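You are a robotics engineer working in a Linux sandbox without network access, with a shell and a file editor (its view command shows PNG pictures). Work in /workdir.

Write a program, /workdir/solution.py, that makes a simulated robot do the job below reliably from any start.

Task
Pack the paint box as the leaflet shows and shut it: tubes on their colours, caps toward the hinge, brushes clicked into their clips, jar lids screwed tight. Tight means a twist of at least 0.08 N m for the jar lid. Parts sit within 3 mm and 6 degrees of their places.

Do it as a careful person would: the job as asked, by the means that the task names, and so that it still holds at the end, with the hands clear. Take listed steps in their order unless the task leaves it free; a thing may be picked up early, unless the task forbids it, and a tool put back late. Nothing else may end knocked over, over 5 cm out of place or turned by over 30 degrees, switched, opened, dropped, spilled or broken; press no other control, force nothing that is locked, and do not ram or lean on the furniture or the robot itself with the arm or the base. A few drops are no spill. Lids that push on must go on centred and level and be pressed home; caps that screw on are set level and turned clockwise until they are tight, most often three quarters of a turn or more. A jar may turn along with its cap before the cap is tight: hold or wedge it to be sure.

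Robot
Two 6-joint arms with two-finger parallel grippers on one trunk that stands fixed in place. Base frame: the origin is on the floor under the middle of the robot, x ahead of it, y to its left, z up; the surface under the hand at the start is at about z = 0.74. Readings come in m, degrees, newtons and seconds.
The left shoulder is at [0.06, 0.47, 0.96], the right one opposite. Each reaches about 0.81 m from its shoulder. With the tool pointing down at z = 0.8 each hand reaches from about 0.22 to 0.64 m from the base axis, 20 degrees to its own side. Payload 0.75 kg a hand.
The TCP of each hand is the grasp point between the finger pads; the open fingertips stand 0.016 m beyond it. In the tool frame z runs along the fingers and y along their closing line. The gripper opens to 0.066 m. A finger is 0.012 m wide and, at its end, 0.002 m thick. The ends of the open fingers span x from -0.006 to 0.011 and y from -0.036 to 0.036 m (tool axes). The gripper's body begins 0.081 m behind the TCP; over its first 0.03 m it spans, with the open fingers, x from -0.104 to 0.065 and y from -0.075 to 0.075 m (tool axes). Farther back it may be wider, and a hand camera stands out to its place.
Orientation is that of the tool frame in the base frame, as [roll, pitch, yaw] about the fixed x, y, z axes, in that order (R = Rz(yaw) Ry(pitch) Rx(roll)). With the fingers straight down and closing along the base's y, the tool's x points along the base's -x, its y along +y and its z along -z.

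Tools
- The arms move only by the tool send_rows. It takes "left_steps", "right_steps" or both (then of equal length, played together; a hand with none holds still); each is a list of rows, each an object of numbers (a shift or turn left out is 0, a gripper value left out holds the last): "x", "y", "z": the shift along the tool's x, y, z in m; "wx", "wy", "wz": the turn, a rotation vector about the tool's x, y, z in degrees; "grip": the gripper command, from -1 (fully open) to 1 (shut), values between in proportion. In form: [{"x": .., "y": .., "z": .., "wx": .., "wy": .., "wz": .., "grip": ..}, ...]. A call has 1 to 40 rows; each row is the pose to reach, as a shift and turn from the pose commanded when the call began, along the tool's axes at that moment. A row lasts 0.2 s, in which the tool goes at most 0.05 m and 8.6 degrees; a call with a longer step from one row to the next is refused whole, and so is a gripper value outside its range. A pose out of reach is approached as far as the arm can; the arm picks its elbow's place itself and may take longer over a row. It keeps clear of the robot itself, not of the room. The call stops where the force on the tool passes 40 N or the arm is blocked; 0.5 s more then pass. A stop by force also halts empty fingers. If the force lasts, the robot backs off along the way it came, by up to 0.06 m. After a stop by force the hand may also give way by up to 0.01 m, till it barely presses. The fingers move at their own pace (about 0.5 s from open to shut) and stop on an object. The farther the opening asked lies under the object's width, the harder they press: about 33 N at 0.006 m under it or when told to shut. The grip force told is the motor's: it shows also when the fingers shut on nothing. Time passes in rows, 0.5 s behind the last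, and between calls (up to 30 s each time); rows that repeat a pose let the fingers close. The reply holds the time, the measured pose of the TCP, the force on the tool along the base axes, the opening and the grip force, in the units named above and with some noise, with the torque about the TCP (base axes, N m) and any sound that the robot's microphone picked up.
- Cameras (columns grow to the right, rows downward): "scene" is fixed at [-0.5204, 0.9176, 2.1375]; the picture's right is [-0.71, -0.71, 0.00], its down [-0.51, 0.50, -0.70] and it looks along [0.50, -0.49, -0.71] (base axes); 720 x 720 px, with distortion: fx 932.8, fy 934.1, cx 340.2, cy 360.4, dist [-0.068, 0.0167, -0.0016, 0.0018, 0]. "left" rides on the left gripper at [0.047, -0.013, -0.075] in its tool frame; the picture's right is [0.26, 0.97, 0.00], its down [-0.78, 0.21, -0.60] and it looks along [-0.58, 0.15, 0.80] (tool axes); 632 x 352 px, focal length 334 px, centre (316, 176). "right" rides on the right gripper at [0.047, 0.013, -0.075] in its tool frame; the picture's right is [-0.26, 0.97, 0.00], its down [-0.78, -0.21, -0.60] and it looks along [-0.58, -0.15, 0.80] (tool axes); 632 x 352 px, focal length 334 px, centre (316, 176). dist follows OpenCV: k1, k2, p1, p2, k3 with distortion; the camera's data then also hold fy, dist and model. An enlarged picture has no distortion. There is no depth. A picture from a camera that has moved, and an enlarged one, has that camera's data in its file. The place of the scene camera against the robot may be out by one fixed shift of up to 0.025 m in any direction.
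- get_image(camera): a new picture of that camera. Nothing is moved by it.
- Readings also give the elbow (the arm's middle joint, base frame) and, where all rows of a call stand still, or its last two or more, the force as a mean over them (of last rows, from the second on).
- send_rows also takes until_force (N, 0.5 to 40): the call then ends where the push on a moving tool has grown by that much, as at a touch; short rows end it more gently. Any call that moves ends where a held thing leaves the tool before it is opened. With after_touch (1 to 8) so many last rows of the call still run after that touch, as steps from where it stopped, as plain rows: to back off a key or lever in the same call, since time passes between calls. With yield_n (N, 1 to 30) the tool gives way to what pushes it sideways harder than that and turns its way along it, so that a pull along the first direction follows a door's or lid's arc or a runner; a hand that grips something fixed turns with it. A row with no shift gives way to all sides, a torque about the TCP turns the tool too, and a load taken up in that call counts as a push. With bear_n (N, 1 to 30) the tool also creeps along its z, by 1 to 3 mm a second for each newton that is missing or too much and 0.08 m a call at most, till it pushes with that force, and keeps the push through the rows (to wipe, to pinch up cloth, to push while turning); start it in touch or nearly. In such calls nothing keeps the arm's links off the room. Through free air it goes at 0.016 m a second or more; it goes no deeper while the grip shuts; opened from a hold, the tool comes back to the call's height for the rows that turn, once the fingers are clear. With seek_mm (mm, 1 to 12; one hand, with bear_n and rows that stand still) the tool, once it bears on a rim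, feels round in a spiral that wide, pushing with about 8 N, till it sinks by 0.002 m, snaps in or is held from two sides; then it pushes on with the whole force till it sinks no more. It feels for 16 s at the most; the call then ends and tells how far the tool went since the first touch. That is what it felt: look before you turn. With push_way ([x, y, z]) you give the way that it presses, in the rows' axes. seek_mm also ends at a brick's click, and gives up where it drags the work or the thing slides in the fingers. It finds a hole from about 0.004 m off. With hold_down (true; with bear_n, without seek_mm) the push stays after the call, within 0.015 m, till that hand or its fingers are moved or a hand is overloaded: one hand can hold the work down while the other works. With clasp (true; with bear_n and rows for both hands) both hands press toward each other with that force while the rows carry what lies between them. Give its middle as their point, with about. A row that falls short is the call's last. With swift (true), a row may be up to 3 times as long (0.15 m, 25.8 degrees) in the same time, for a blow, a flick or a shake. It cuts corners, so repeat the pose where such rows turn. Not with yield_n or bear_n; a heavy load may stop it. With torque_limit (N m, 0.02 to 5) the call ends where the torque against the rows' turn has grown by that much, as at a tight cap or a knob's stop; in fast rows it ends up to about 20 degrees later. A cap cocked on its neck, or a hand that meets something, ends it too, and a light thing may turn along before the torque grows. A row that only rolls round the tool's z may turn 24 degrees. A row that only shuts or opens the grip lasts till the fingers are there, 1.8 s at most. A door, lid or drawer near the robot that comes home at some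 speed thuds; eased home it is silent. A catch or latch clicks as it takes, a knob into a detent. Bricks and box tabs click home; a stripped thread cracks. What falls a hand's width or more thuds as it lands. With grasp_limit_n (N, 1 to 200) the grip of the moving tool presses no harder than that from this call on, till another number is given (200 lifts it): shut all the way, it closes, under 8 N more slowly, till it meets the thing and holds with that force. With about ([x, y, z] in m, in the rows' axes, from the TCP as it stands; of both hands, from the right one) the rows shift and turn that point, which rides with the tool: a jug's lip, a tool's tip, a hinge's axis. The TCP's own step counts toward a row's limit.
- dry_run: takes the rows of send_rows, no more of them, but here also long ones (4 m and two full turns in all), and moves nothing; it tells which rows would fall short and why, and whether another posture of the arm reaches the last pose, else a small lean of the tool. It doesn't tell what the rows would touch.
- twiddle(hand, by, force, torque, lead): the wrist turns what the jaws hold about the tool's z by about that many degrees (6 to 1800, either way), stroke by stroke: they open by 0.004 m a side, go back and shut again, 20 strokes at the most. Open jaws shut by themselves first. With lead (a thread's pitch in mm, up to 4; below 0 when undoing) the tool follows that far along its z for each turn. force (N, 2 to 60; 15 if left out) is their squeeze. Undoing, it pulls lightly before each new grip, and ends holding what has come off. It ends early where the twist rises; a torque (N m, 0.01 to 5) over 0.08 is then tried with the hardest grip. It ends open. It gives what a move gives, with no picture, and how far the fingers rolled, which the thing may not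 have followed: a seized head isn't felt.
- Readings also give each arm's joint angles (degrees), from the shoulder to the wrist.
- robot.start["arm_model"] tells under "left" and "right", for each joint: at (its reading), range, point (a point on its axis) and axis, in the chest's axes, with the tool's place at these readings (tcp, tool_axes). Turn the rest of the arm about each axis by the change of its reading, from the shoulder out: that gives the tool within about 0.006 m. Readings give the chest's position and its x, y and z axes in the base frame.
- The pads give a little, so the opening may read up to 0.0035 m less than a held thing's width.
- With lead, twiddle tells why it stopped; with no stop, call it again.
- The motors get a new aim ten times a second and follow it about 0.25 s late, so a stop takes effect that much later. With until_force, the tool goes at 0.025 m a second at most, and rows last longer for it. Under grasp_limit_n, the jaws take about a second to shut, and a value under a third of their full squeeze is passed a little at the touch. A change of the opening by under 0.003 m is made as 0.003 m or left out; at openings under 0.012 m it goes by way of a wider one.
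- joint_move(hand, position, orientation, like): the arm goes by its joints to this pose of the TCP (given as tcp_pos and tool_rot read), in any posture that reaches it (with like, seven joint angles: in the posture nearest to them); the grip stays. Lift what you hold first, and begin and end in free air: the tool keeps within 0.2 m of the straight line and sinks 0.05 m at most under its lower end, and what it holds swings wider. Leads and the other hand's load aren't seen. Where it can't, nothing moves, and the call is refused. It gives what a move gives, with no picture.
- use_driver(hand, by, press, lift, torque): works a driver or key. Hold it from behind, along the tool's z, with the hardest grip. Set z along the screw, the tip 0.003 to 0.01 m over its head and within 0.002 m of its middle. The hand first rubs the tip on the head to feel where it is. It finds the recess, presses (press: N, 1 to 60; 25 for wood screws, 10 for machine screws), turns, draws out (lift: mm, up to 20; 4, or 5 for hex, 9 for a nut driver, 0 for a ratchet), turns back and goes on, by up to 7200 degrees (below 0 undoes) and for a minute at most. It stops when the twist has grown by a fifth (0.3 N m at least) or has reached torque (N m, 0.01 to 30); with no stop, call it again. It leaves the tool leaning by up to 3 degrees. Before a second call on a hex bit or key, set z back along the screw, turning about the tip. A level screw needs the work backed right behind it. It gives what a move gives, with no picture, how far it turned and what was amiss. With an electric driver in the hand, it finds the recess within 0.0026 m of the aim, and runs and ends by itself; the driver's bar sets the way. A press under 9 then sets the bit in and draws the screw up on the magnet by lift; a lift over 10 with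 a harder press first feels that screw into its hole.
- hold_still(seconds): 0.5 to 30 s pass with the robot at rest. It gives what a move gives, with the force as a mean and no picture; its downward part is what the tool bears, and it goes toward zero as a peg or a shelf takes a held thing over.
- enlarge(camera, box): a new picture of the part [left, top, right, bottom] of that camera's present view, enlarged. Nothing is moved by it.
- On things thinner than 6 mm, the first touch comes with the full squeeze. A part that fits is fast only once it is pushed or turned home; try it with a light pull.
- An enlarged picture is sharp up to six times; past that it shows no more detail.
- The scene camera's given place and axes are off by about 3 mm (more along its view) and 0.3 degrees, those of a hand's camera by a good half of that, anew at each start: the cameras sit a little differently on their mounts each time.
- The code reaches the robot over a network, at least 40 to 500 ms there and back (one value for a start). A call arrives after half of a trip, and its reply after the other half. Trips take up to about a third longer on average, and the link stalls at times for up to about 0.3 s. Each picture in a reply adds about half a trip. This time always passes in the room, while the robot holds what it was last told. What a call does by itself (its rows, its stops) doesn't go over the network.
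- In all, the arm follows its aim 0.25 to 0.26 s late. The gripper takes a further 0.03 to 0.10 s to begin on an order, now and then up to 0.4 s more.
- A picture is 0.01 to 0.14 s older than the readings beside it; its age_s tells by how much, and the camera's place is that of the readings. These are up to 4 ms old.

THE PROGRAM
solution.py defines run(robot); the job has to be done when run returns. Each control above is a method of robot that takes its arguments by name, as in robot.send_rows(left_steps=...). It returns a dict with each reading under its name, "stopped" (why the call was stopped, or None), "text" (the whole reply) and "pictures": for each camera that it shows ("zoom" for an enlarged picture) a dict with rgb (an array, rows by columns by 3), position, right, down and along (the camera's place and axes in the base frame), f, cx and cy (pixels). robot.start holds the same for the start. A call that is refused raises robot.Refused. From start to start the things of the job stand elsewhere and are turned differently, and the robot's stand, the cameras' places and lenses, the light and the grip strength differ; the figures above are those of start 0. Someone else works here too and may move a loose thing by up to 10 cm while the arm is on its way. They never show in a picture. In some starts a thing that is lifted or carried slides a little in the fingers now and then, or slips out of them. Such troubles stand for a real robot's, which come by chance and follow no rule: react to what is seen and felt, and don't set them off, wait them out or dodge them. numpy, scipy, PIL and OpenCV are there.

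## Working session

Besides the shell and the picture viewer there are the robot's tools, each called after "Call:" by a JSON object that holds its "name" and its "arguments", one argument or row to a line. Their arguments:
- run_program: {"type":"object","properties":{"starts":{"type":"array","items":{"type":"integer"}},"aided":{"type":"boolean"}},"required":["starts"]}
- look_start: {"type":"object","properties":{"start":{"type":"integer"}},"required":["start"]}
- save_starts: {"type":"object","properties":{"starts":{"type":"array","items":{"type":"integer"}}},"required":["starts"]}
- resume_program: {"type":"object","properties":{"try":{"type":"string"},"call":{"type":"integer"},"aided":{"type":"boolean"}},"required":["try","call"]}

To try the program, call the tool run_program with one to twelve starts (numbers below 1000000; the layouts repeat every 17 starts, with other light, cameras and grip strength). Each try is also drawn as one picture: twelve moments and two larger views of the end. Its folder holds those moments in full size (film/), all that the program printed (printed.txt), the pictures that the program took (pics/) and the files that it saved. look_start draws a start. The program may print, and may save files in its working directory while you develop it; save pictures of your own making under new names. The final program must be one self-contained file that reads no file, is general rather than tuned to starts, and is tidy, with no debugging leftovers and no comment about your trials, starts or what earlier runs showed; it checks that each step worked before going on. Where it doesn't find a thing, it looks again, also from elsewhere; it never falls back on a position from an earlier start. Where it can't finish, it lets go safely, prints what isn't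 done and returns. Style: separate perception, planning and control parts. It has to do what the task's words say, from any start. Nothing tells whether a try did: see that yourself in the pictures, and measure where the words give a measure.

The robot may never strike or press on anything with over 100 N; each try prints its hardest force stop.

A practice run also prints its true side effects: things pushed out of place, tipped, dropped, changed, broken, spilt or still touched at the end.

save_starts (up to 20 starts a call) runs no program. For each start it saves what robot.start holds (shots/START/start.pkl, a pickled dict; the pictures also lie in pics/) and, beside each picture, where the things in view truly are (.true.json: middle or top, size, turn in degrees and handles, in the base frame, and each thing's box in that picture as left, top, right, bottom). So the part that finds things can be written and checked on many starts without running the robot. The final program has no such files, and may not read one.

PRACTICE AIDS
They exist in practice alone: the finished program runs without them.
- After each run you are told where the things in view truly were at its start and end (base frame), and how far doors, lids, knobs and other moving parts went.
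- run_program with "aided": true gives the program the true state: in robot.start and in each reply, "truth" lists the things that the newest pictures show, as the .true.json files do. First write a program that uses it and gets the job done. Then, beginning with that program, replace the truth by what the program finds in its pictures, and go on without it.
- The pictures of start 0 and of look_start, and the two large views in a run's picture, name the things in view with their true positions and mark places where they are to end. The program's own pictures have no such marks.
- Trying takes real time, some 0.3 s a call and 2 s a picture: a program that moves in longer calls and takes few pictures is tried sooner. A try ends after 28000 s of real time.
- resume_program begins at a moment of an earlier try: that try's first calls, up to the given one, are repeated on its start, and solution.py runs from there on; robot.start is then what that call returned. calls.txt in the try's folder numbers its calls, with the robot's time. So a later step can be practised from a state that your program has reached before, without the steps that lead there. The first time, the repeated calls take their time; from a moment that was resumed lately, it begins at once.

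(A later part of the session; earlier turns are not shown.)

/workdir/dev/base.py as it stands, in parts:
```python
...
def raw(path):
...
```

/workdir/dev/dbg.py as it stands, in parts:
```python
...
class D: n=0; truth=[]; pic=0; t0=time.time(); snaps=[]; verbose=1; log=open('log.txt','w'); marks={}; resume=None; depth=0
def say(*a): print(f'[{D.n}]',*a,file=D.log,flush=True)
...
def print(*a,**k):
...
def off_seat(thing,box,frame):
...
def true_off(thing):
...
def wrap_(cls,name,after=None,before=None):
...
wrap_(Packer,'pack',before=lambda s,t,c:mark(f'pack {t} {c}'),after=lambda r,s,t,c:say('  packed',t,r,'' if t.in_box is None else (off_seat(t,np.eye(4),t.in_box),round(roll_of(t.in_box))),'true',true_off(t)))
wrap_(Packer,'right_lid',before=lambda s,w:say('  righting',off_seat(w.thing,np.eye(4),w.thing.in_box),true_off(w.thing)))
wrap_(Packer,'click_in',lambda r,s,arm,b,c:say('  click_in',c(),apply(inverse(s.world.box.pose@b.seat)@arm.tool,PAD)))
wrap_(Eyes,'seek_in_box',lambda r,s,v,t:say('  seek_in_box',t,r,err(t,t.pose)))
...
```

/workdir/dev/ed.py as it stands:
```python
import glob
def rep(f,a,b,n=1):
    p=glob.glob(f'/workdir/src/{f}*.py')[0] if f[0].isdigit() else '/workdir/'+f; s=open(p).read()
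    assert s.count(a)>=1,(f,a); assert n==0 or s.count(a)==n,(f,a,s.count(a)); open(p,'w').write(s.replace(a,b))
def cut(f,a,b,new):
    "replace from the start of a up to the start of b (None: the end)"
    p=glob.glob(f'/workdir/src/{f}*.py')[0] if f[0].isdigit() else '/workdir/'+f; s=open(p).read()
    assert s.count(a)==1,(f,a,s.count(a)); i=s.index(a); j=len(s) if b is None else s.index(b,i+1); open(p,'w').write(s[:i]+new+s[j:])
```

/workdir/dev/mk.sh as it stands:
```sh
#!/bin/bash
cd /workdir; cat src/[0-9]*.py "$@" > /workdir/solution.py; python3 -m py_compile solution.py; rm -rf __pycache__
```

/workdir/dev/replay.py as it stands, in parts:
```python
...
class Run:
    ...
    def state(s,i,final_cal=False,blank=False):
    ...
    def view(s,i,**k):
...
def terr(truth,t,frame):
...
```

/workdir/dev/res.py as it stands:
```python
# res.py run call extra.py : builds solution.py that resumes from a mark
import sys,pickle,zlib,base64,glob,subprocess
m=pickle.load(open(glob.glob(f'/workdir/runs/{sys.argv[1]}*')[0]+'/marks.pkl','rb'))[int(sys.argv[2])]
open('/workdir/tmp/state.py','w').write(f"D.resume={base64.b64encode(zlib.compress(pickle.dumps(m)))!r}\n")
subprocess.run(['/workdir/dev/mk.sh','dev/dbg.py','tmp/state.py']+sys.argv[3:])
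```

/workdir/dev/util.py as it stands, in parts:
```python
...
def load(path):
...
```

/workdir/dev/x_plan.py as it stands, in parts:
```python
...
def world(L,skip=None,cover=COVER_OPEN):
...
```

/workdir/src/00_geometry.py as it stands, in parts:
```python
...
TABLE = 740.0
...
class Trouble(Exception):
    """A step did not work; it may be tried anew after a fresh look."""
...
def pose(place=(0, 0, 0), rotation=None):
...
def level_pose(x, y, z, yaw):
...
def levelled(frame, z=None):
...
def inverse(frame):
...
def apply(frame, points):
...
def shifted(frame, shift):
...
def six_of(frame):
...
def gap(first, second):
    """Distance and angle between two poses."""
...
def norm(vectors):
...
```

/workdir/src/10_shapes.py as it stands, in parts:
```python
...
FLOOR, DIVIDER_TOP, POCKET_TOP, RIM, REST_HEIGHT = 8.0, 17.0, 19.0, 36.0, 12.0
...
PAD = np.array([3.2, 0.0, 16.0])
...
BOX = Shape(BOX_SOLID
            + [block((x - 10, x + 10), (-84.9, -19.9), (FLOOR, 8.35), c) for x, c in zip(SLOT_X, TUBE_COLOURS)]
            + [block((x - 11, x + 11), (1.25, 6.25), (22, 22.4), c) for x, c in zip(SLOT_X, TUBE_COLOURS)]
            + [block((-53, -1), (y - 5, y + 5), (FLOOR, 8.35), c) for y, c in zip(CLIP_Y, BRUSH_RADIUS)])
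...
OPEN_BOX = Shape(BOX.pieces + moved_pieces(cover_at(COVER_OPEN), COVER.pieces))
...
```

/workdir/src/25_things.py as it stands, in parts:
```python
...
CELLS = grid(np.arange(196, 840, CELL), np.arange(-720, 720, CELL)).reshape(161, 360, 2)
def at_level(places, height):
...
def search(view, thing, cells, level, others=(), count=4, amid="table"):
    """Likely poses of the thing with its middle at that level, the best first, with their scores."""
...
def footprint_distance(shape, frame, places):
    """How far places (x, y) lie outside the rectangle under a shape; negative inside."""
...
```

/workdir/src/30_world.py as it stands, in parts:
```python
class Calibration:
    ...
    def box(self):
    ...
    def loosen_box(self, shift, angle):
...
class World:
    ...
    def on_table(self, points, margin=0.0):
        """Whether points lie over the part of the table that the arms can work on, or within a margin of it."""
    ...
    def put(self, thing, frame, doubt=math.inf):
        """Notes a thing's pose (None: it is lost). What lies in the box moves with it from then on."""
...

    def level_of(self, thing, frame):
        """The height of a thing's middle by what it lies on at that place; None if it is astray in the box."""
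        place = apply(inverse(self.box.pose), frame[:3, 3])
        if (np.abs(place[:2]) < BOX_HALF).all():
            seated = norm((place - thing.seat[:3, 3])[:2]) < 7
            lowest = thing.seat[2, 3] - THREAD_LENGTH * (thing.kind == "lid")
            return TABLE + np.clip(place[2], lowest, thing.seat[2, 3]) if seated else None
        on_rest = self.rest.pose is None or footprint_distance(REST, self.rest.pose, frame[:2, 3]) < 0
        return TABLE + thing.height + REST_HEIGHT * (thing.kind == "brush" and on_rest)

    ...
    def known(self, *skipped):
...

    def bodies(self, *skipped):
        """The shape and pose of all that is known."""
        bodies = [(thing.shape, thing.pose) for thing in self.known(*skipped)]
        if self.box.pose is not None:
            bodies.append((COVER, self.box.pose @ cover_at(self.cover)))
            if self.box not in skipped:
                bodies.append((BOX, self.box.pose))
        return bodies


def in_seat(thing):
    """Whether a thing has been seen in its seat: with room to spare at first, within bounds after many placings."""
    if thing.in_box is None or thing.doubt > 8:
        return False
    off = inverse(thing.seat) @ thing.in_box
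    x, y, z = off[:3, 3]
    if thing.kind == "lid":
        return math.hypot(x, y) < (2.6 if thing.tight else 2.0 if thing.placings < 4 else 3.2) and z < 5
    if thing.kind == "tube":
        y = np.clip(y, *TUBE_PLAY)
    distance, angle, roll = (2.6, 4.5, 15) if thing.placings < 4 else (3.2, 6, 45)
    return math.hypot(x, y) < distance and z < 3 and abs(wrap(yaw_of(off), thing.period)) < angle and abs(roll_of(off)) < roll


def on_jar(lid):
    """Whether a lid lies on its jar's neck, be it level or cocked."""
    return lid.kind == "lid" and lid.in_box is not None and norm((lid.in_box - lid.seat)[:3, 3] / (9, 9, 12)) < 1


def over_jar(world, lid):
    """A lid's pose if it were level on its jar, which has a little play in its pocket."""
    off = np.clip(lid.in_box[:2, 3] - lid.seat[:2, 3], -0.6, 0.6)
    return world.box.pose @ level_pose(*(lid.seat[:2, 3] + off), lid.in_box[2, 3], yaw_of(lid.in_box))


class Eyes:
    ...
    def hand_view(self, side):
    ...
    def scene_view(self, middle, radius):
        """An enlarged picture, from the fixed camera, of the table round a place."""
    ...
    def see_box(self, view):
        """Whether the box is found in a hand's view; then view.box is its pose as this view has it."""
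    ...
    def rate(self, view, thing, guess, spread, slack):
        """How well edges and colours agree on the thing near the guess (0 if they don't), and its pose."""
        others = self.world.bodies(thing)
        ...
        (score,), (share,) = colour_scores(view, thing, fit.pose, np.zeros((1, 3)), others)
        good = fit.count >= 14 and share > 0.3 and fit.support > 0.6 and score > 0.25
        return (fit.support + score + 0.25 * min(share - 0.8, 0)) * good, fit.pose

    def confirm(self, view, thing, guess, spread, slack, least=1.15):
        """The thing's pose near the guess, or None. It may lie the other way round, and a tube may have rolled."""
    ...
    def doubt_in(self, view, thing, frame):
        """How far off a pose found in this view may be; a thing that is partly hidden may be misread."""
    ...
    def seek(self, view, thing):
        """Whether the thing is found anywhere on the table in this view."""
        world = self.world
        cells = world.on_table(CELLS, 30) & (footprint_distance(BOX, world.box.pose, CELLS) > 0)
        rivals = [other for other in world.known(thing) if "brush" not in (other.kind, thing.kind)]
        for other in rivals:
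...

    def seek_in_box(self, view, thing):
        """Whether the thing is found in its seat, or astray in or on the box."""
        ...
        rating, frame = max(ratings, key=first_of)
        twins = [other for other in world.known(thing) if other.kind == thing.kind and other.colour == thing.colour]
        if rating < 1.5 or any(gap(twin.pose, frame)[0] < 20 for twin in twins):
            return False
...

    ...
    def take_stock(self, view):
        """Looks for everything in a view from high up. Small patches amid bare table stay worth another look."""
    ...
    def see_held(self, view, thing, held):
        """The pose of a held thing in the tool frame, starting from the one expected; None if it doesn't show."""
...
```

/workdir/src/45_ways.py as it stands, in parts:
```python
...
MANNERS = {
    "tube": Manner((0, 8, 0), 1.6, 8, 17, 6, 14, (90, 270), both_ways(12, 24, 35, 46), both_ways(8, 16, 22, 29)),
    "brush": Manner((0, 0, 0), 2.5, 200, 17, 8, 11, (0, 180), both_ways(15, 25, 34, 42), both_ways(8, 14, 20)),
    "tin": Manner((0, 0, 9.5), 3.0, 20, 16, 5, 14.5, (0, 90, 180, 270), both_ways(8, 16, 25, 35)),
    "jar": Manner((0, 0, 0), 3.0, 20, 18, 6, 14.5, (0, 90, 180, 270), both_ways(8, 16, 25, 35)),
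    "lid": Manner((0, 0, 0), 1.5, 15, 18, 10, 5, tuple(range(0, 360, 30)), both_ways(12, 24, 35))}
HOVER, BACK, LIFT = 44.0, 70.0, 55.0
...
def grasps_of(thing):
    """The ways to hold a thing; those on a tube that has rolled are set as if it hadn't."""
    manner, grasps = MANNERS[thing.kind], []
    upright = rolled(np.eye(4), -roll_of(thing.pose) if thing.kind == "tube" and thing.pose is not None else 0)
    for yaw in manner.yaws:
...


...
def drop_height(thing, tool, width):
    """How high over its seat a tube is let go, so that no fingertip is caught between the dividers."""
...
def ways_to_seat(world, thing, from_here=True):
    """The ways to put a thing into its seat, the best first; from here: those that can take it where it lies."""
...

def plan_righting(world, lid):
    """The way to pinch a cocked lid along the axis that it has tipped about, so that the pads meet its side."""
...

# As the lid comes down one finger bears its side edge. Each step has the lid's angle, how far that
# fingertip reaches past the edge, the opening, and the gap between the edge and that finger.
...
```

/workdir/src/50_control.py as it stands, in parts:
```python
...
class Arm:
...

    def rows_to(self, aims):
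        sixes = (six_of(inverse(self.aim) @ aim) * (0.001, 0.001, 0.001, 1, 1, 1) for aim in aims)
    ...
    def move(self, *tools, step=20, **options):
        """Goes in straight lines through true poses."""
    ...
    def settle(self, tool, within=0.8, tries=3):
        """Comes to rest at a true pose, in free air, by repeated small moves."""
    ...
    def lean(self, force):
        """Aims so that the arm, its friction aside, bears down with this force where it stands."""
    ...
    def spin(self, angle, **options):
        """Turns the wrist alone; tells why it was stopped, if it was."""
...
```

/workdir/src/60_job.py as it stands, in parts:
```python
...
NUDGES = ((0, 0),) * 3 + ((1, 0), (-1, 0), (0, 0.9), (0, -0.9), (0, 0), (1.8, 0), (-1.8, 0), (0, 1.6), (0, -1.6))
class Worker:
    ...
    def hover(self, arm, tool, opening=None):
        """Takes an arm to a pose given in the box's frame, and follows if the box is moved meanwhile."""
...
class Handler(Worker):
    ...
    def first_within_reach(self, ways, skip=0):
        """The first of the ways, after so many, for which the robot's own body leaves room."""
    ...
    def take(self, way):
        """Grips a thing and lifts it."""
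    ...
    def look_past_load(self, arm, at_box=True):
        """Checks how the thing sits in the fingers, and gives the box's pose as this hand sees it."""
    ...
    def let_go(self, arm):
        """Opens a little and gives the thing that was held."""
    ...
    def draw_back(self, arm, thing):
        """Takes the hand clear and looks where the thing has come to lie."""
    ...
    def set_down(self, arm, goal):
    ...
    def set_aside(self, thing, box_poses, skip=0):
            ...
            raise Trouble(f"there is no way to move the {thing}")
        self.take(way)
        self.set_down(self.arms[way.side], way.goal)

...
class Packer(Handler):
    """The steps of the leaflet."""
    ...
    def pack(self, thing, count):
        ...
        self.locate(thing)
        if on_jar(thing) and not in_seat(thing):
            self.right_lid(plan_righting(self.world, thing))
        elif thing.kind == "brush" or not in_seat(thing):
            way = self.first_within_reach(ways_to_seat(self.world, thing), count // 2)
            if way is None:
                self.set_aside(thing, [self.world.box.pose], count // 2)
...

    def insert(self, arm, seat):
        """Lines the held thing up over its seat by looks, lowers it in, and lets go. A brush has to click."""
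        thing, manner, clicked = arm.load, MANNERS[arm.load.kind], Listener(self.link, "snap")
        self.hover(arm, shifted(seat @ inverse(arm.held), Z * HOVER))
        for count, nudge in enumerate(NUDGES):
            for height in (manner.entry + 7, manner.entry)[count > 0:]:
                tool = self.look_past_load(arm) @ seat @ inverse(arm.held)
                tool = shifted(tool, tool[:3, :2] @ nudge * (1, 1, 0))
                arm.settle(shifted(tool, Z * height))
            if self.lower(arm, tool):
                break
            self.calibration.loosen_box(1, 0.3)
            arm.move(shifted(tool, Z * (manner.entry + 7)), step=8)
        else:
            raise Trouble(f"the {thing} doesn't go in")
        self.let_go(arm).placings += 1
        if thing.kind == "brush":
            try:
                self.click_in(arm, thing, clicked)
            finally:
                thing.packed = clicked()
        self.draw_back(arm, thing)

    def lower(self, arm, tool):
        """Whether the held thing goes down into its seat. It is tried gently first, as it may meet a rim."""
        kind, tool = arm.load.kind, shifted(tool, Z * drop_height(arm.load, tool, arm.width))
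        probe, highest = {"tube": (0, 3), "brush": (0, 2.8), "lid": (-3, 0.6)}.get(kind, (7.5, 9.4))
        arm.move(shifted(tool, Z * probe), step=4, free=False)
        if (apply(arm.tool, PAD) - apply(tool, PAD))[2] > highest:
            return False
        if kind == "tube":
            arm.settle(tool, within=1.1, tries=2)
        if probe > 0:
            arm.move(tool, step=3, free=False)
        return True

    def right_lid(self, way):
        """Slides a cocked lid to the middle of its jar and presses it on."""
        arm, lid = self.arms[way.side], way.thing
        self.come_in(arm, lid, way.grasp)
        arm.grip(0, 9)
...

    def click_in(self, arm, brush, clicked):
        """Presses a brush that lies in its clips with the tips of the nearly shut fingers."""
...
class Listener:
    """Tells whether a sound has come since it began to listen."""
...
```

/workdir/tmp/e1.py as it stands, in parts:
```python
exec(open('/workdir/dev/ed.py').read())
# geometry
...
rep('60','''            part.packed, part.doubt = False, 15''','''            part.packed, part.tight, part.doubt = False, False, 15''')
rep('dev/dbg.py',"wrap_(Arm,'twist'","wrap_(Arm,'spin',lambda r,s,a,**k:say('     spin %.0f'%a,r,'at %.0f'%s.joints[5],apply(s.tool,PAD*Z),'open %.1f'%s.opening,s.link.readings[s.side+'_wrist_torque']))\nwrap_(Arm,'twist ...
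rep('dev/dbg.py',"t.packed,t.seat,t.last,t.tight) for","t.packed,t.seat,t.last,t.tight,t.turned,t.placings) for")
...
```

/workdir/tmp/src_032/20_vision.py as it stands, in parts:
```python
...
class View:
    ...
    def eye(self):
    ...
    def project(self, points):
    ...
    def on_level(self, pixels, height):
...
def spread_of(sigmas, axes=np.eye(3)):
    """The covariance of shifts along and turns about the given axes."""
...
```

```bash
cd /workdir; cat > dev/r1.py <<'EOF'
def lidtruth(s,arm,tag):
    v=s.eyes.hand_view(arm.side); ok=s.eyes.see_box(v); lid=s.world.lids[1]; T=s.world.box.pose@lid.seat
    L=min((t for t in D.truth if t['name']=='jar lid'),key=lambda t:norm(np.array(t['centre'])*1e3-T[:3,3])); J=min((t for t in D.truth if t['name']=='wax jar'),key=lambda t:norm(np.array(t['centre'])*1e3-T[:3,3]))
    h=s.eyes.see_held(v,lid,arm.held); h=None if h is None else six_of(inverse(pose((v.box@lid.seat)[:3,3]))@pose((v.tool@h)[:3,3],(v.tool@h)[:3,:3]@(v.tool@arm.held)[:3,:3].T))
    d=(np.array(L['centre'])-J['centre'])*1e3-(0,0,21.5)
    say('EXP',tag,'lid-jar',d,'tilt',L['tilt'],'jar z',J['centre'][2],J['tilt'],'est',h,'Fz',s.link.readings[arm.side+'_contact_force'][2]); return d[2]<0,J['centre'][2]>.7675,L['tilt']
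def job(s):
    lid=s.world.lids[1]; way=s.first_within_reach(ways_to_seat(s.world,lid)); way.grasp.tool=way.grasp.tool@pose(2*X); s.take(way); arm=s.arms[way.side]; seat=way.goal
    s.hover(arm,shifted(seat@inverse(arm.held),Z*HOVER))
    tool=s.look_past_load(arm)@seat@inverse(arm.held); arm.settle(shifted(tool,Z*12)); say('EXP axes',arm.tool[:3,0],arm.tool[:3,1])
    for r,d in itertools.product((1.1,1.7,2.3,3),((0,1),(0,-1),(1,0),(-1,0))):
        nudge=r*np.array(d)
        tool=s.look_past_load(arm)@seat@inverse(arm.held); centre=tool; tool=shifted(tool,tool[:3,:2]@nudge*(1,1,0))
        off=lambda:(apply(arm.tool,PAD)-apply(centre,PAD))@centre[:3,:3]*(1,1,-1)
        arm.settle(shifted(tool,Z*4),within=.5); a=off()
        arm.move(shifted(tool,-Z*3),step=4,free=False)
        down,_,_=lidtruth(s,arm,f'{nudge} {a} {off()}')
        if not down:
            arm.spin(50); down,_,_=lidtruth(s,arm,f'   spun {off()}'); arm.spin(-50)
        for k in range(4):
            if down: arm.spin(-25)
            arm.move(shifted(arm.tool,Z*(5.5-off()[2])),step=4,free=False); down,lifted,tilt=lidtruth(s,arm,f'     up {off()}')
            if not lifted: break
            arm.move(shifted(arm.tool,Z*(-1-off()[2])),step=4,free=False); down=True
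        else: return []
        arm.move(shifted(centre,Z*12),step=5)
    return []
Packer.do_job=job; Packer.stand_down=lambda s:None
EOF
python3 dev/res.py 033_start3 559 dev/r1.py
```

```text
(no output)
```

Call:
{"name": "resume_program", "arguments": {
  "try": "033_start3",
  "call": 559,
  "aided": true
}}

```text
start 3: the program ran to its end; ended at 1373 s after 192 calls; force stops 0; side effects: pochade cap0 is still touched; picture: runs/036_start3/film.png
truly, at the start (base frame, m): paint box middle [0.561, -0.004, 0.758], turned -173.0 degrees; white paint tube middle [0.458, 0.234, 0.749], turned 89.0 degrees; yellow paint tube middle [0.554, 0.324, 0.749], turned -40.0 degrees; orange paint tube middle [0.596, 0.493, 0.749], turned -97.0 degrees; red paint tube middle [0.314, -0.095, 0.749], turned 165.0 degrees; purple paint tube middle [0.41, 0.369, 0.749], turned 103.0 degrees; blue paint tube middle [0.308, 0.095, 0.749], turned -151.0 degrees; green paint tube middle [0.331, 0.276, 0.749], turned -134.0 degrees; wax jar middle [0.485, -0.438, 0.758], turned -57.0 degrees; wax jar middle [0.549, -0.436, 0.758], turned 127.0 degrees; tack tin middle [0.293, -0.447, 0.759], turned -173.0 degrees; red paint brush middle [0.422, -0.303, 0.756], turned 8.0 degrees; blue paint brush middle [0.413, -0.236, 0.756], turned 8.0 degrees; black paint brush middle [0.418, -0.269, 0.757], turned 8.0 degrees; jar lid middle [0.585, -0.326, 0.745], turned 90.0 degrees; jar lid middle [0.266, -0.325, 0.745], turned -40.0 degrees
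truly, at the end (base frame, m): paint box middle [0.36, 0.044, 0.758], turned -84.0 degrees; white paint tube middle [0.307, 0.164, 0.757], turned -84.0 degrees; yellow paint tube middle [0.311, 0.131, 0.757], turned -84.0 degrees; orange paint tube middle [0.314, 0.098, 0.757], turned -84.0 degrees; red paint tube middle [0.318, 0.065, 0.757], turned -84.0 degrees; purple paint tube middle [0.32, 0.032, 0.757], turned -84.0 degrees; green paint tube middle [0.328, -0.033, 0.757], turned -84.0 degrees; wax jar middle [0.316, -0.078, 0.766], turned -176.0 degrees; wax jar middle [0.369, -0.073, 0.766], turned 7.0 degrees; tack tin middle [0.437, -0.066, 0.767], turned -84.0 degrees; red paint brush middle [0.394, 0.074, 0.765], turned -84.0 degrees; black paint brush middle [0.448, 0.08, 0.766], turned -84.0 degrees; jar lid middle [0.37, -0.074, 0.801], turned -8.0 degrees; jar lid middle [0.316, -0.078, 0.782], turned -122.0 degrees; brush rest middle [0.418, -0.269, 0.748], turned -82.0 degrees; paint box lid middle [0.528, 0.061, 0.879], turned to 105.0 degrees (shut 0.0, open 105.0)
truly, parts that move: paint box lid turns from 0 (shut) to 105 (open) degrees: 105 at the start, 105 to 105 on the way, 105 at the end
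The paint box is packed and shut.
```

```bash
cd /workdir; grep EXP runs/036_start3/log.txt | sed 's/  */ /g' | cut -c1-190
```

```text
[571] EXP axes [-1. 0.2 0. ] [0.2 1. 0. ]
[577] EXP [0. 1.1] [-0.5 2.6 5.2] [-0.5 2.6 1.4] lid-jar [1. 3. 2.5] tilt 0 jar z 0.766 0 est [ 1.1 2.8 1.7 0. -0. -0. ] Fz 8.2
[579] EXP spun [-6. 3.2 1. ] lid-jar [6. 3. 2.5] tilt 0 jar z 0.766 0 est [ 6.1 2.2 1.6 -0. -0. -0. ] Fz 7.0
[582] EXP up [-2.4 3.2 6.3] lid-jar [3. 3. 7.5] tilt 0 jar z 0.766 0 est [ 3.1 2.6 6.8 -0. 0. 0. ] Fz -5.1
[589] EXP [ 0. -1.1] [ 0.2 -0.5 3.8] [-0.7 0.2 -1.4] lid-jar [ 0. 0. -0.5] tilt 0 jar z 0.766 0 est [ 0.3 -0.2 -1.5 -0. 0. -0. ] Fz 8.9
[592] EXP up [-1.8 0. 7.1] lid-jar [1. 0. 8.5] tilt 1 jar z 0.766 0 est [ 2.2 0.1 7.4 -0. -0. 0. ] Fz -3.9
[597] EXP [1.1 0. ] [1.4 0. 3.8] [ 0. 0. -0.9] lid-jar [ 0. 0. -0.5] tilt 0 jar z 0.766 0 est [-0.2 -0.3 -1.3 -0. 0. -0. ] Fz 5.9
[600] EXP up [-1.3 0.4 4.7] lid-jar [1. 1. 5.5] tilt 1 jar z 0.766 0 est [ 0.2 -0.1 4.7 -0. -0. 0. ] Fz -6.0
[607] EXP [-1.1 0. ] [-2. 0.2 4.7] [-1.6 0.7 1.5] lid-jar [2. 1. 2.5] tilt 0 jar z 0.766 0 est [ 2. 0.3 1.6 -0. 0. 0. ] Fz 9.0
[609] EXP spun [-8. -2.2 1.1] lid-jar [ 7. -4. 2.5] tilt 1 jar z 0.766 0 est [ 7.5 -3.4 1.3 0. 0. -0. ] Fz 15.0
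[612] EXP up [-0.6 2. 7.1] lid-jar [1. 2. 8.5] tilt 1 jar z 0.766 0 est [ 1.3 1.7 7.9 -0. -0. -0. ] Fz -5.4
[619] EXP [0. 1.7] [-0.4 2.2 3.9] [-0.3 3. 1.3] lid-jar [0. 3. 2.5] tilt 0 jar z 0.766 0 est [ 0.6 2.6 1.6 -0. -0. 0. ] Fz 12.2
[621] EXP spun [-4.1 1.6 0.8] lid-jar [4. 0. 1.5] tilt 2 jar z 0.766 0 est [ 4.1 0.8 1.1 -0. 0. -0. ] Fz 11.6
[624] EXP up [3.9 2.8 5.4] lid-jar [-4. 4. 7.5] tilt 8 jar z 0.766 0 est [-3.5 3.5 7.7 -0.1 -0.4 -0. ] Fz -4.4
[631] EXP [ 0. -1.7] [-0.6 -1.6 4.2] [ 0.1 -1.1 1.6] lid-jar [ 0. -2. 1.5] tilt 1 jar z 0.766 0 est [ 0.1 -1.5 1.4 -0. -0. -0. ] Fz 8.4
[633] EXP spun [ 0.6 0.8 -2.1] lid-jar [ 0. 0. -1.5] tilt 0 jar z 0.766 0 est [ 0.2 0.1 -1.6 -0. -0. 0. ] Fz 7.3
[637] EXP up [ 1.9 -1.7 4.8] lid-jar [-2. -2. 6.5] tilt 0 jar z 0.766 0 est [-0.9 -1.5 5.2 -0. -0. -0. ] Fz -6.0
[644] EXP [1.7 0. ] [ 1.2 -0.2 4.1] [-0.1 0.3 -1.4] lid-jar [ 0. 0. -0.5] tilt 1 jar z 0.766 1 est [-0.1 0. -1.2 -0. -0. -0. ] Fz 6.2
[647] EXP up [ 0.6 -1.7 4.6] lid-jar [0. 0. 6.5] tilt 2 jar z 0.766 0 est [ 0.7 -1.2 5.1 0. -0. -0. ] Fz -6.0
[654] EXP [-1.7 0. ] [-2.7 -0. 3.8] [-3.5 1.3 1.3] lid-jar [3. 1. 2.5] tilt 1 jar z 0.766 0 est [ 3.5 0.4 1.5 -0. 0. 0. ] Fz 8.0
[656] EXP spun [-7. -1.3 -1.5] lid-jar [ 7. -5. 0.5] tilt 14 jar z 0.766 1 est [ 5.4 -4.1 0.9 9. 5.5 0.1] Fz 8.3
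[659] EXP up [-1.1 1.5 5.6] lid-jar [1. 2. 8.5] tilt 4 jar z 0.766 0 est [1.5 1.2 7.9 0. 0.1 0. ] Fz -5.7
[665] EXP [0. 2.3] [0. 2.4 3.8] [-0.8 3.2 0.8] lid-jar [0. 2. 1.5] tilt 2 jar z 0.766 0 est [ 0.4 3.1 1.5 -0. -0.1 -0. ] Fz 7.9
[667] EXP spun [-6.2 1.4 0.2] lid-jar [ 5. -1. 1.5] tilt 4 jar z 0.766 0 est [ 4.6 -0.7 0.8 0.1 0.1 0. ] Fz 10.4
[670] EXP up [-0.3 2.3 5.7] lid-jar [0. 2. 7.5] tilt 3 jar z 0.766 0 est [ 0.5 2.1 6.7 -0. -0. -0. ] Fz -5.9
[675] EXP [ 0. -2.3] [-0.1 -2.7 4. ] [-0.3 -2.5 1.6] lid-jar [-2. -2. 2.5] tilt 1 jar z 0.766 0 est [-0.2 -2.6 1.8 -0. -0. 0. ] Fz 11.1
[677] EXP spun [-7.9 -2.4 1.7] lid-jar [ 6. -5. 2.5] tilt 1 jar z 0.766 0 est [ 6.2 -5. 2. -0. 0. -0. ] Fz 10.0
[680] EXP up [ 2.1 -0.2 5.5] lid-jar [-2. 0. 6.5] tilt 1 jar z 0.766 0 est [-1.9 -0.2 5.9 -0. -0. -0. ] Fz -5.7
[687] EXP [2.3 0. ] [ 2. -0.3 2.8] [ 1.4 -0.6 2. ] lid-jar [-2. 0. 2.5] tilt 1 jar z 0.766 0 est [-1.7 -0.3 2. -0. -0. -0. ] Fz 14.0
[689] EXP spun [-8.3 -1.8 1.9] lid-jar [ 6. -5. 2.5] tilt 1 jar z 0.766 0 est [ 6.5 -4.4 1.9 -0. 0. -0. ] Fz 14.1
[692] EXP up [2.3 1.6 6.1] lid-jar [-3. 1. 6.5] tilt 1 jar z 0.766 0 est [-2.3 1.2 6.2 -0. -0. -0. ] Fz -6.0
[699] EXP [-2.3 0. ] [-2.1 0.3 3.5] [-2. 0.1 2.1] lid-jar [1. 0. 2.5] tilt 1 jar z 0.766 0 est [ 1.8 -0.2 2.1 -0. 0. -0. ] Fz 11.9
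[701] EXP spun [-12. -3.7 1.9] lid-jar [10. -7. 2.5] tilt 1 jar z 0.766 0 est [ 9.9 -6.9 1.6 0. 0. -0. ] Fz 17.4
[704] EXP up [-2.5 -0. 5.4] lid-jar [2. 0. 6.5] tilt 2 jar z 0.766 0 est [ 2.7 -0.4 5.5 0. 0. 0. ] Fz -5.4
[711] EXP [0 3] [0.7 2.5 3.2] [-0.1 3.1 1.9] lid-jar [0. 3. 2.5] tilt 2 jar z 0.766 0 est [ 0.3 2.8 1.8 -0. 0. -0. ] Fz 11.7
[713] EXP spun [-0.3 7.4 1.9] lid-jar [0. 6. 2.5] tilt 1 jar z 0.766 0 est [ 0.4 5.9 1.9 0. 0. -0. ] Fz 13.5
[716] EXP up [4.9 2. 5.8] lid-jar [-6. 2. 6.5] tilt 1 jar z 0.766 0 est [-4.4 2.9 6. -0. -0. 0. ] Fz -4.5
[721] EXP [ 0 -3] [-0.2 -3.4 4.2] [-0.4 -3. 2. ] lid-jar [ 0. -3. 2.5] tilt 0 jar z 0.766 0 est [ 0. -3. 2.1 -0. -0. 0. ] Fz 10.8
[723] EXP spun [-5.3 -3.7 2. ] lid-jar [ 3. -6. 0.5] tilt 14 jar z 0.766 0 est [ 3.5 -3.7 0. 0.1 0.1 -0. ] Fz 14.3
[726] EXP up [-1.8 -2. 4.5] lid-jar [ 1. -2. 3.5] tilt 7 jar z 0.766 0 est [ 1.8 -2.8 1.5 0.1 0.3 0. ] Fz -6.3
[733] EXP [3 0] [ 3.4 -0. 3.7] [2.1 1.8 0.8] lid-jar [-5. 1. 3.5] tilt 4 jar z 0.766 0 est [-2.7 2. 1.6 -0. -0. 0. ] Fz 6.2
[735] EXP spun [-5.1 0.7 0.5] lid-jar [3. 0. 2.5] tilt 3 jar z 0.766 0 est [ 3.3 -0.4 1.6 -0.1 -0. 0. ] Fz 6.7
[738] EXP up [0.2 2.3 5.7] lid-jar [-3. 2. 8.5] tilt 3 jar z 0.766 0 est [-1. 2.5 6.6 -0. -0. -0. ] Fz -6.5
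[745] EXP [-3 0] [-3.7 0.2 4.7] [-3.8 0.2 0.5] lid-jar [ 2. -1. 1.5] tilt 4 jar z 0.766 0 est [ 3.6 -0.6 0.4 0.1 0.3 -0. ] Fz 12.9
[747] EXP spun [-6.9 -1.2 0.6] lid-jar [ 5. -3. 2.5] tilt 5 jar z 0.766 0 est [ 6.1 -3.4 0.4 0. 0. 0. ] Fz 9.7
[750] EXP up [-1.3 -0.2 5.7] lid-jar [1. 0. 7.5] tilt 6 jar z 0.766 0 est [ 2.2 -0.6 5.6 0.1 0.3 -0. ] Fz -5.2
```

```bash
cd /workdir
cat > tmp/e.py <<'EOF'
exec(open('/workdir/dev/ed.py').read())
rep('30','(2.6 if thing.tight else 2.0 if thing.placings < 4 else 3.2)','3')
cut('30','def on_jar(lid):','def over_jar(','''def is_cocked(thing):
    """Whether a thing is a lid that has slid to one side on its jar's neck, where it lies tilted."""
    if thing.kind != "lid" or thing.in_box is None:
        return False
    return 3 <= norm((thing.in_box - thing.seat)[:2, 3]) < 9 and thing.in_box[2, 3] > RIM


''')
cut('45','def plan_righting(','# As the lid comes down','')
rep('45','''    """The ways to hold a thing; those on a tube that has rolled are set as if it hadn't."""
    manner, grasps = MANNERS[thing.kind], []
''','''    """The ways to hold a thing. Those on a tube that has rolled are set as if it hadn't, and a cocked lid is
    pinched along the axis that it has tipped about."""
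    manner, grasps = MANNERS[thing.kind], []
    if is_cocked(thing):
        x, y, _ = (inverse(thing.in_box) @ thing.seat)[:3, 3]
        manner = dataclasses.replace(manner, yaws=math.degrees(math.atan2(y, x)) + np.array([0, 180]), pitches=(0,))
''')
rep('60','''        if on_jar(thing) and not in_seat(thing):
            self.right_lid(plan_righting(self.world, thing))
        elif thing.kind == "brush" or not in_seat(thing):
            way = self.first_within_reach(ways_to_seat(self.world, thing), count // 2)
''','''        if thing.kind == "brush" or not in_seat(thing):
            way = None if is_cocked(thing) else self.first_within_reach(ways_to_seat(self.world, thing), count // 2)
''')
rep('60','''        self.take(way)
        self.set_down(self.arms[way.side], way.goal)''','''        goal = shifted(way.goal, Z * 4 * is_cocked(thing))
        self.take(way)
        self.set_down(self.arms[way.side], goal)''')
cut('60','    def insert(self','    def click_in(','''    def insert(self, arm, seat):
        """Lines the held thing up over its seat by looks, lowers it in, and lets go. A brush has to click."""
        thing, manner, clicked = arm.load, MANNERS[arm.load.kind], Listener(self.link, "snap")
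        lower = functools.partial(self.press_on, heights=[]) if thing.kind == "lid" else self.lower
        self.hover(arm, shifted(seat @ inverse(arm.held), Z * HOVER))
        for count, nudge in enumerate(NUDGES):
            for height in (manner.entry + 7, manner.entry)[count > 0:]:
                tool = self.look_past_load(arm) @ seat @ inverse(arm.held)
                tool = shifted(tool, tool[:3, :2] @ nudge * (1, 1, 0))
                arm.settle(shifted(tool, Z * height))
            if lower(arm, tool):
                break
            self.calibration.loosen_box(1, 0.3)
            arm.move(shifted(tool, Z * (manner.entry + 7)), step=8)
        else:
            raise Trouble(f"the {thing} doesn't go in")
        self.let_go(arm).placings += 1
        if thing.kind == "brush":
            try:
                self.click_in(arm, thing, clicked)
            finally:
                thing.packed = clicked()
        self.draw_back(arm, thing)

    def lower(self, arm, tool):
        """Whether the held thing goes down into its seat. It is tried gently first, as it may meet a rim."""
        kind, tool = arm.load.kind, shifted(tool, Z * drop_height(arm.load, tool, arm.width))
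        probe, highest = {"tube": (0, 3), "brush": (0, 2.8)}.get(kind, (7.5, 9.4))
        arm.move(shifted(tool, Z * probe), step=4, free=False)
        if arm.height_over(tool) > highest:
            return False
        if kind == "tube":
            arm.settle(tool, within=1.1, tries=2)
        if probe:
            arm.move(tool, step=3, free=False)
        return True

    def press_on(self, arm, tool, heights):
        """Whether the held lid sinks over its jar's neck under a light push, lower than where the rim has stopped it
        before. If that is in doubt, it is turned back as it rises, so that the thread can't lift the jar."""
        arm.move(shifted(tool, -Z * 3), step=4, free=False)
        heights.append(arm.height_over(tool))
        if heights[-1] < max(0.2, min(max(heights), 4) - 2.2):
            arm.lean(0)
            return True
        if heights[-1] < 1.5:
            middle = (tool @ arm.held)[:3, 3]
            arm.move(*(level_pose(*middle + Z * up, angle) @ pose(-middle) @ tool for up, angle in ((2, 2), (3, 28))),
                     free=False)
        return False

''')
rep('50','''    def rows_to(self''','''    def height_over(self, tool):
        return (apply(self.tool, PAD) - apply(tool, PAD))[2]

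    def rows_to(self''')
rep('30','''        good = fit.count >= 14 and share > 0.3 and fit.support > 0.6 and score > 0.25
''','''        good = fit.count >= 14 and share > 0.3 and fit.support > 0.6 and score > 0.25
        good = good and all(gap(twin.pose, fit.pose)[0] > 20 for twin in self.world.twins_of(thing))
''')
rep('30','''        twins = [other for other in world.known(thing) if other.kind == thing.kind and other.colour == thing.colour]
        if rating < 1.5 or any(gap(twin.pose, frame)[0] < 20 for twin in twins):''','''        if rating < 1.5:''')
rep('30','''    def bodies(self, *skipped):''','''    def twins_of(self, thing):
        return [other for other in self.known(thing) if (other.kind, other.colour) == (thing.kind, thing.colour)]

    def bodies(self, *skipped):''')
cut('30','''        cells = world.on_table(CELLS, 30)''','''    def seek_in_box(''','''        covered = OPEN_BOX if thing.kind == "brush" else BOX
        cells = world.on_table(CELLS, 30) & (footprint_distance(covered, world.box.pose, CELLS) > 0)
        rivals = [other for other in world.known(thing) if "brush" not in (other.kind, thing.kind)]
        for other in rivals:
            cells &= footprint_distance(other.shape, other.pose, CELLS) > 0
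        if view.side is not None:
            cells &= norm(at_level(CELLS, TABLE) - view.eye) < 620
        spread = spread_of((8, 8, 0.5, 0.3, 0.3, 8 if thing.period > 1 else 0.1))
        level = TABLE + thing.height + REST_HEIGHT * (thing.kind == "brush")
        likely = [guess for score, guess in search(view, thing, cells, level, world.bodies(thing)) if score > 0.33]
        for guess in world.places_beside(thing, level) + likely:
            guess = pose(view.on_level(view.project(guess[None, :3, 3]), world.level_of(thing, guess) or level)[0],
                         guess[:3, :3])
            frame = self.confirm(view, thing, guess, spread, (4, 4, 5 * (thing.period > 1)), 1.3)
            if frame is None or footprint_distance(covered, world.box.pose, frame[:2, 3]) < 0:
                continue
            if all(footprint_distance(other.shape, other.pose, frame[:2, 3]) > 4 for other in rivals):
                world.put(thing, frame, self.doubt_in(view, thing, frame))
                return True
        return False

''')
rep('30','''    def level_of(self''','''    def places_beside(self, thing, level):
        """For a brush, the free notches of the rest beside another brush that lies on it."""
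        lying = [brush.pose for brush in self.brushes if brush.pose is not None and brush.in_box is None]
        if thing.kind != "brush" or not lying:
            return []
        places = [levelled(lying[0] @ pose(Y * 33.3 * notch), level) for notch in (1, -1, 2, -2)]
        return [place for place in places if all(gap(place, other)[0] > 20 for other in lying)]

    def level_of(self''')
rep('dev/dbg.py',"wrap_(Packer,'right_lid',before=lambda s,w:say('  righting',off_seat(w.thing,np.eye(4),w.thing.in_box),true_off(w.thing)))\n","wrap_(Packer,'press_on',lambda r,s,arm,tool,**k:say('  lowered',r,np.array(k['heights']),apply(arm.tool,PAD)-apply(tool,PAD)))\n")
EOF
python3 tmp/e.py
cat > dev/t22.py <<'EOF'
# seek() of all parts in the survey views of runs
exec(open('/workdir/dev/replay.py').read())
for name in sys.argv[1:]:
    nm,a,b=name.split(':'); R=Run(nm+'*'); W=None
    for i,sn in enumerate(R.snaps):
        if sn['file'] is None or not int(a)<=sn['n']<=int(b): continue
        sn,w,e=R.state(i,blank=True); e.link.pic=raw(sn['file'])
        if W: 
            for t,o in zip([w.rest]+w.parts,[W.rest]+W.parts): t.pose,t.doubt=o.pose,o.doubt
        v=e.hand_view(sn['cam']) if sn['cam']!='scene' else e.scene_view((470,0),430)
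        before=[t.pose for t in w.parts]; t0=time.process_time(); e.take_stock(v); W=w
        print(nm,sn['n'],sn['cam'],'%.1fs'%(time.process_time()-t0),*[f"{t}:{t.doubt:.0f}:{'?' if (x:=terr(sn['truth'],t,t.pose)) is None else round(norm(x[:2]))}" for t,p in zip(w.parts,before) if t.pose is not None and t.pose is not p],'| missing',*[str(t) for t in w.parts if t.pose is None])
EOF
grep -h "ready" runs/033_start[56]/log.txt; python3 dev/t22.py 033_start5:28:51 033_start6:28:48
```

```text
[30] ===== ready t=118 real=78
[28] ===== ready t=94 real=67
033_start5 28 right 7.7s | missing white tube yellow tube orange tube red tube purple tube blue tube green tube red brush blue brush black brush tin jar jar lid lid
033_start5 30 scene 11.2s white tube:12:2 red tube:12:2 red brush:56:3 blue brush:33:4 black brush:42:3 tin:12:4 lid:12:3 | missing yellow tube orange tube purple tube blue tube green tube jar jar lid
033_start5 31 scene 3.1s purple tube:40:2 green tube:12:3 | missing yellow tube orange tube blue tube jar jar lid
033_start5 32 scene 6.9s red brush:12:3 blue brush:12:3 black brush:12:3 jar:12:2 jar:12:3 lid:12:3 | missing yellow tube orange tube blue tube
033_start5 34 left 1.6s yellow tube:6:355 purple tube:7:1 blue tube:6:1 | missing orange tube
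033_start5 37 left 0.6s | missing orange tube
033_start5 40 left 0.2s | missing orange tube
033_start5 42 right 0.3s | missing orange tube
033_start5 44 right 0.5s | missing orange tube
033_start5 46 left 0.2s | missing orange tube
033_start5 49 left 1.4s | missing orange tube
033_start5 51 left 0.7s | missing orange tube
033_start6 28 scene 13.0s white tube:12:10 yellow tube:12:5 orange tube:12:16 red tube:12:9 blue tube:12:12 red brush:12:3 blue brush:12:4 black brush:12:3 tin:12:3 lid:12:1 lid:12:2 | missing purple tube green tube jar jar
033_start6 29 scene 2.0s purple tube:12:12 green tube:12:8 | missing jar jar
033_start6 30 scene 1.2s | missing jar jar
033_start6 32 right 0.6s jar:6:2 jar:6:3 | missing
033_start6 34 right 0.2s | missing
033_start6 36 left 0.2s | missing
033_start6 39 left 0.4s | missing
033_start6 41 left 0.5s | missing
033_start6 43 right 0.2s | missing
033_start6 46 right 0.5s | missing
033_start6 48 right 0.5s | missing
```

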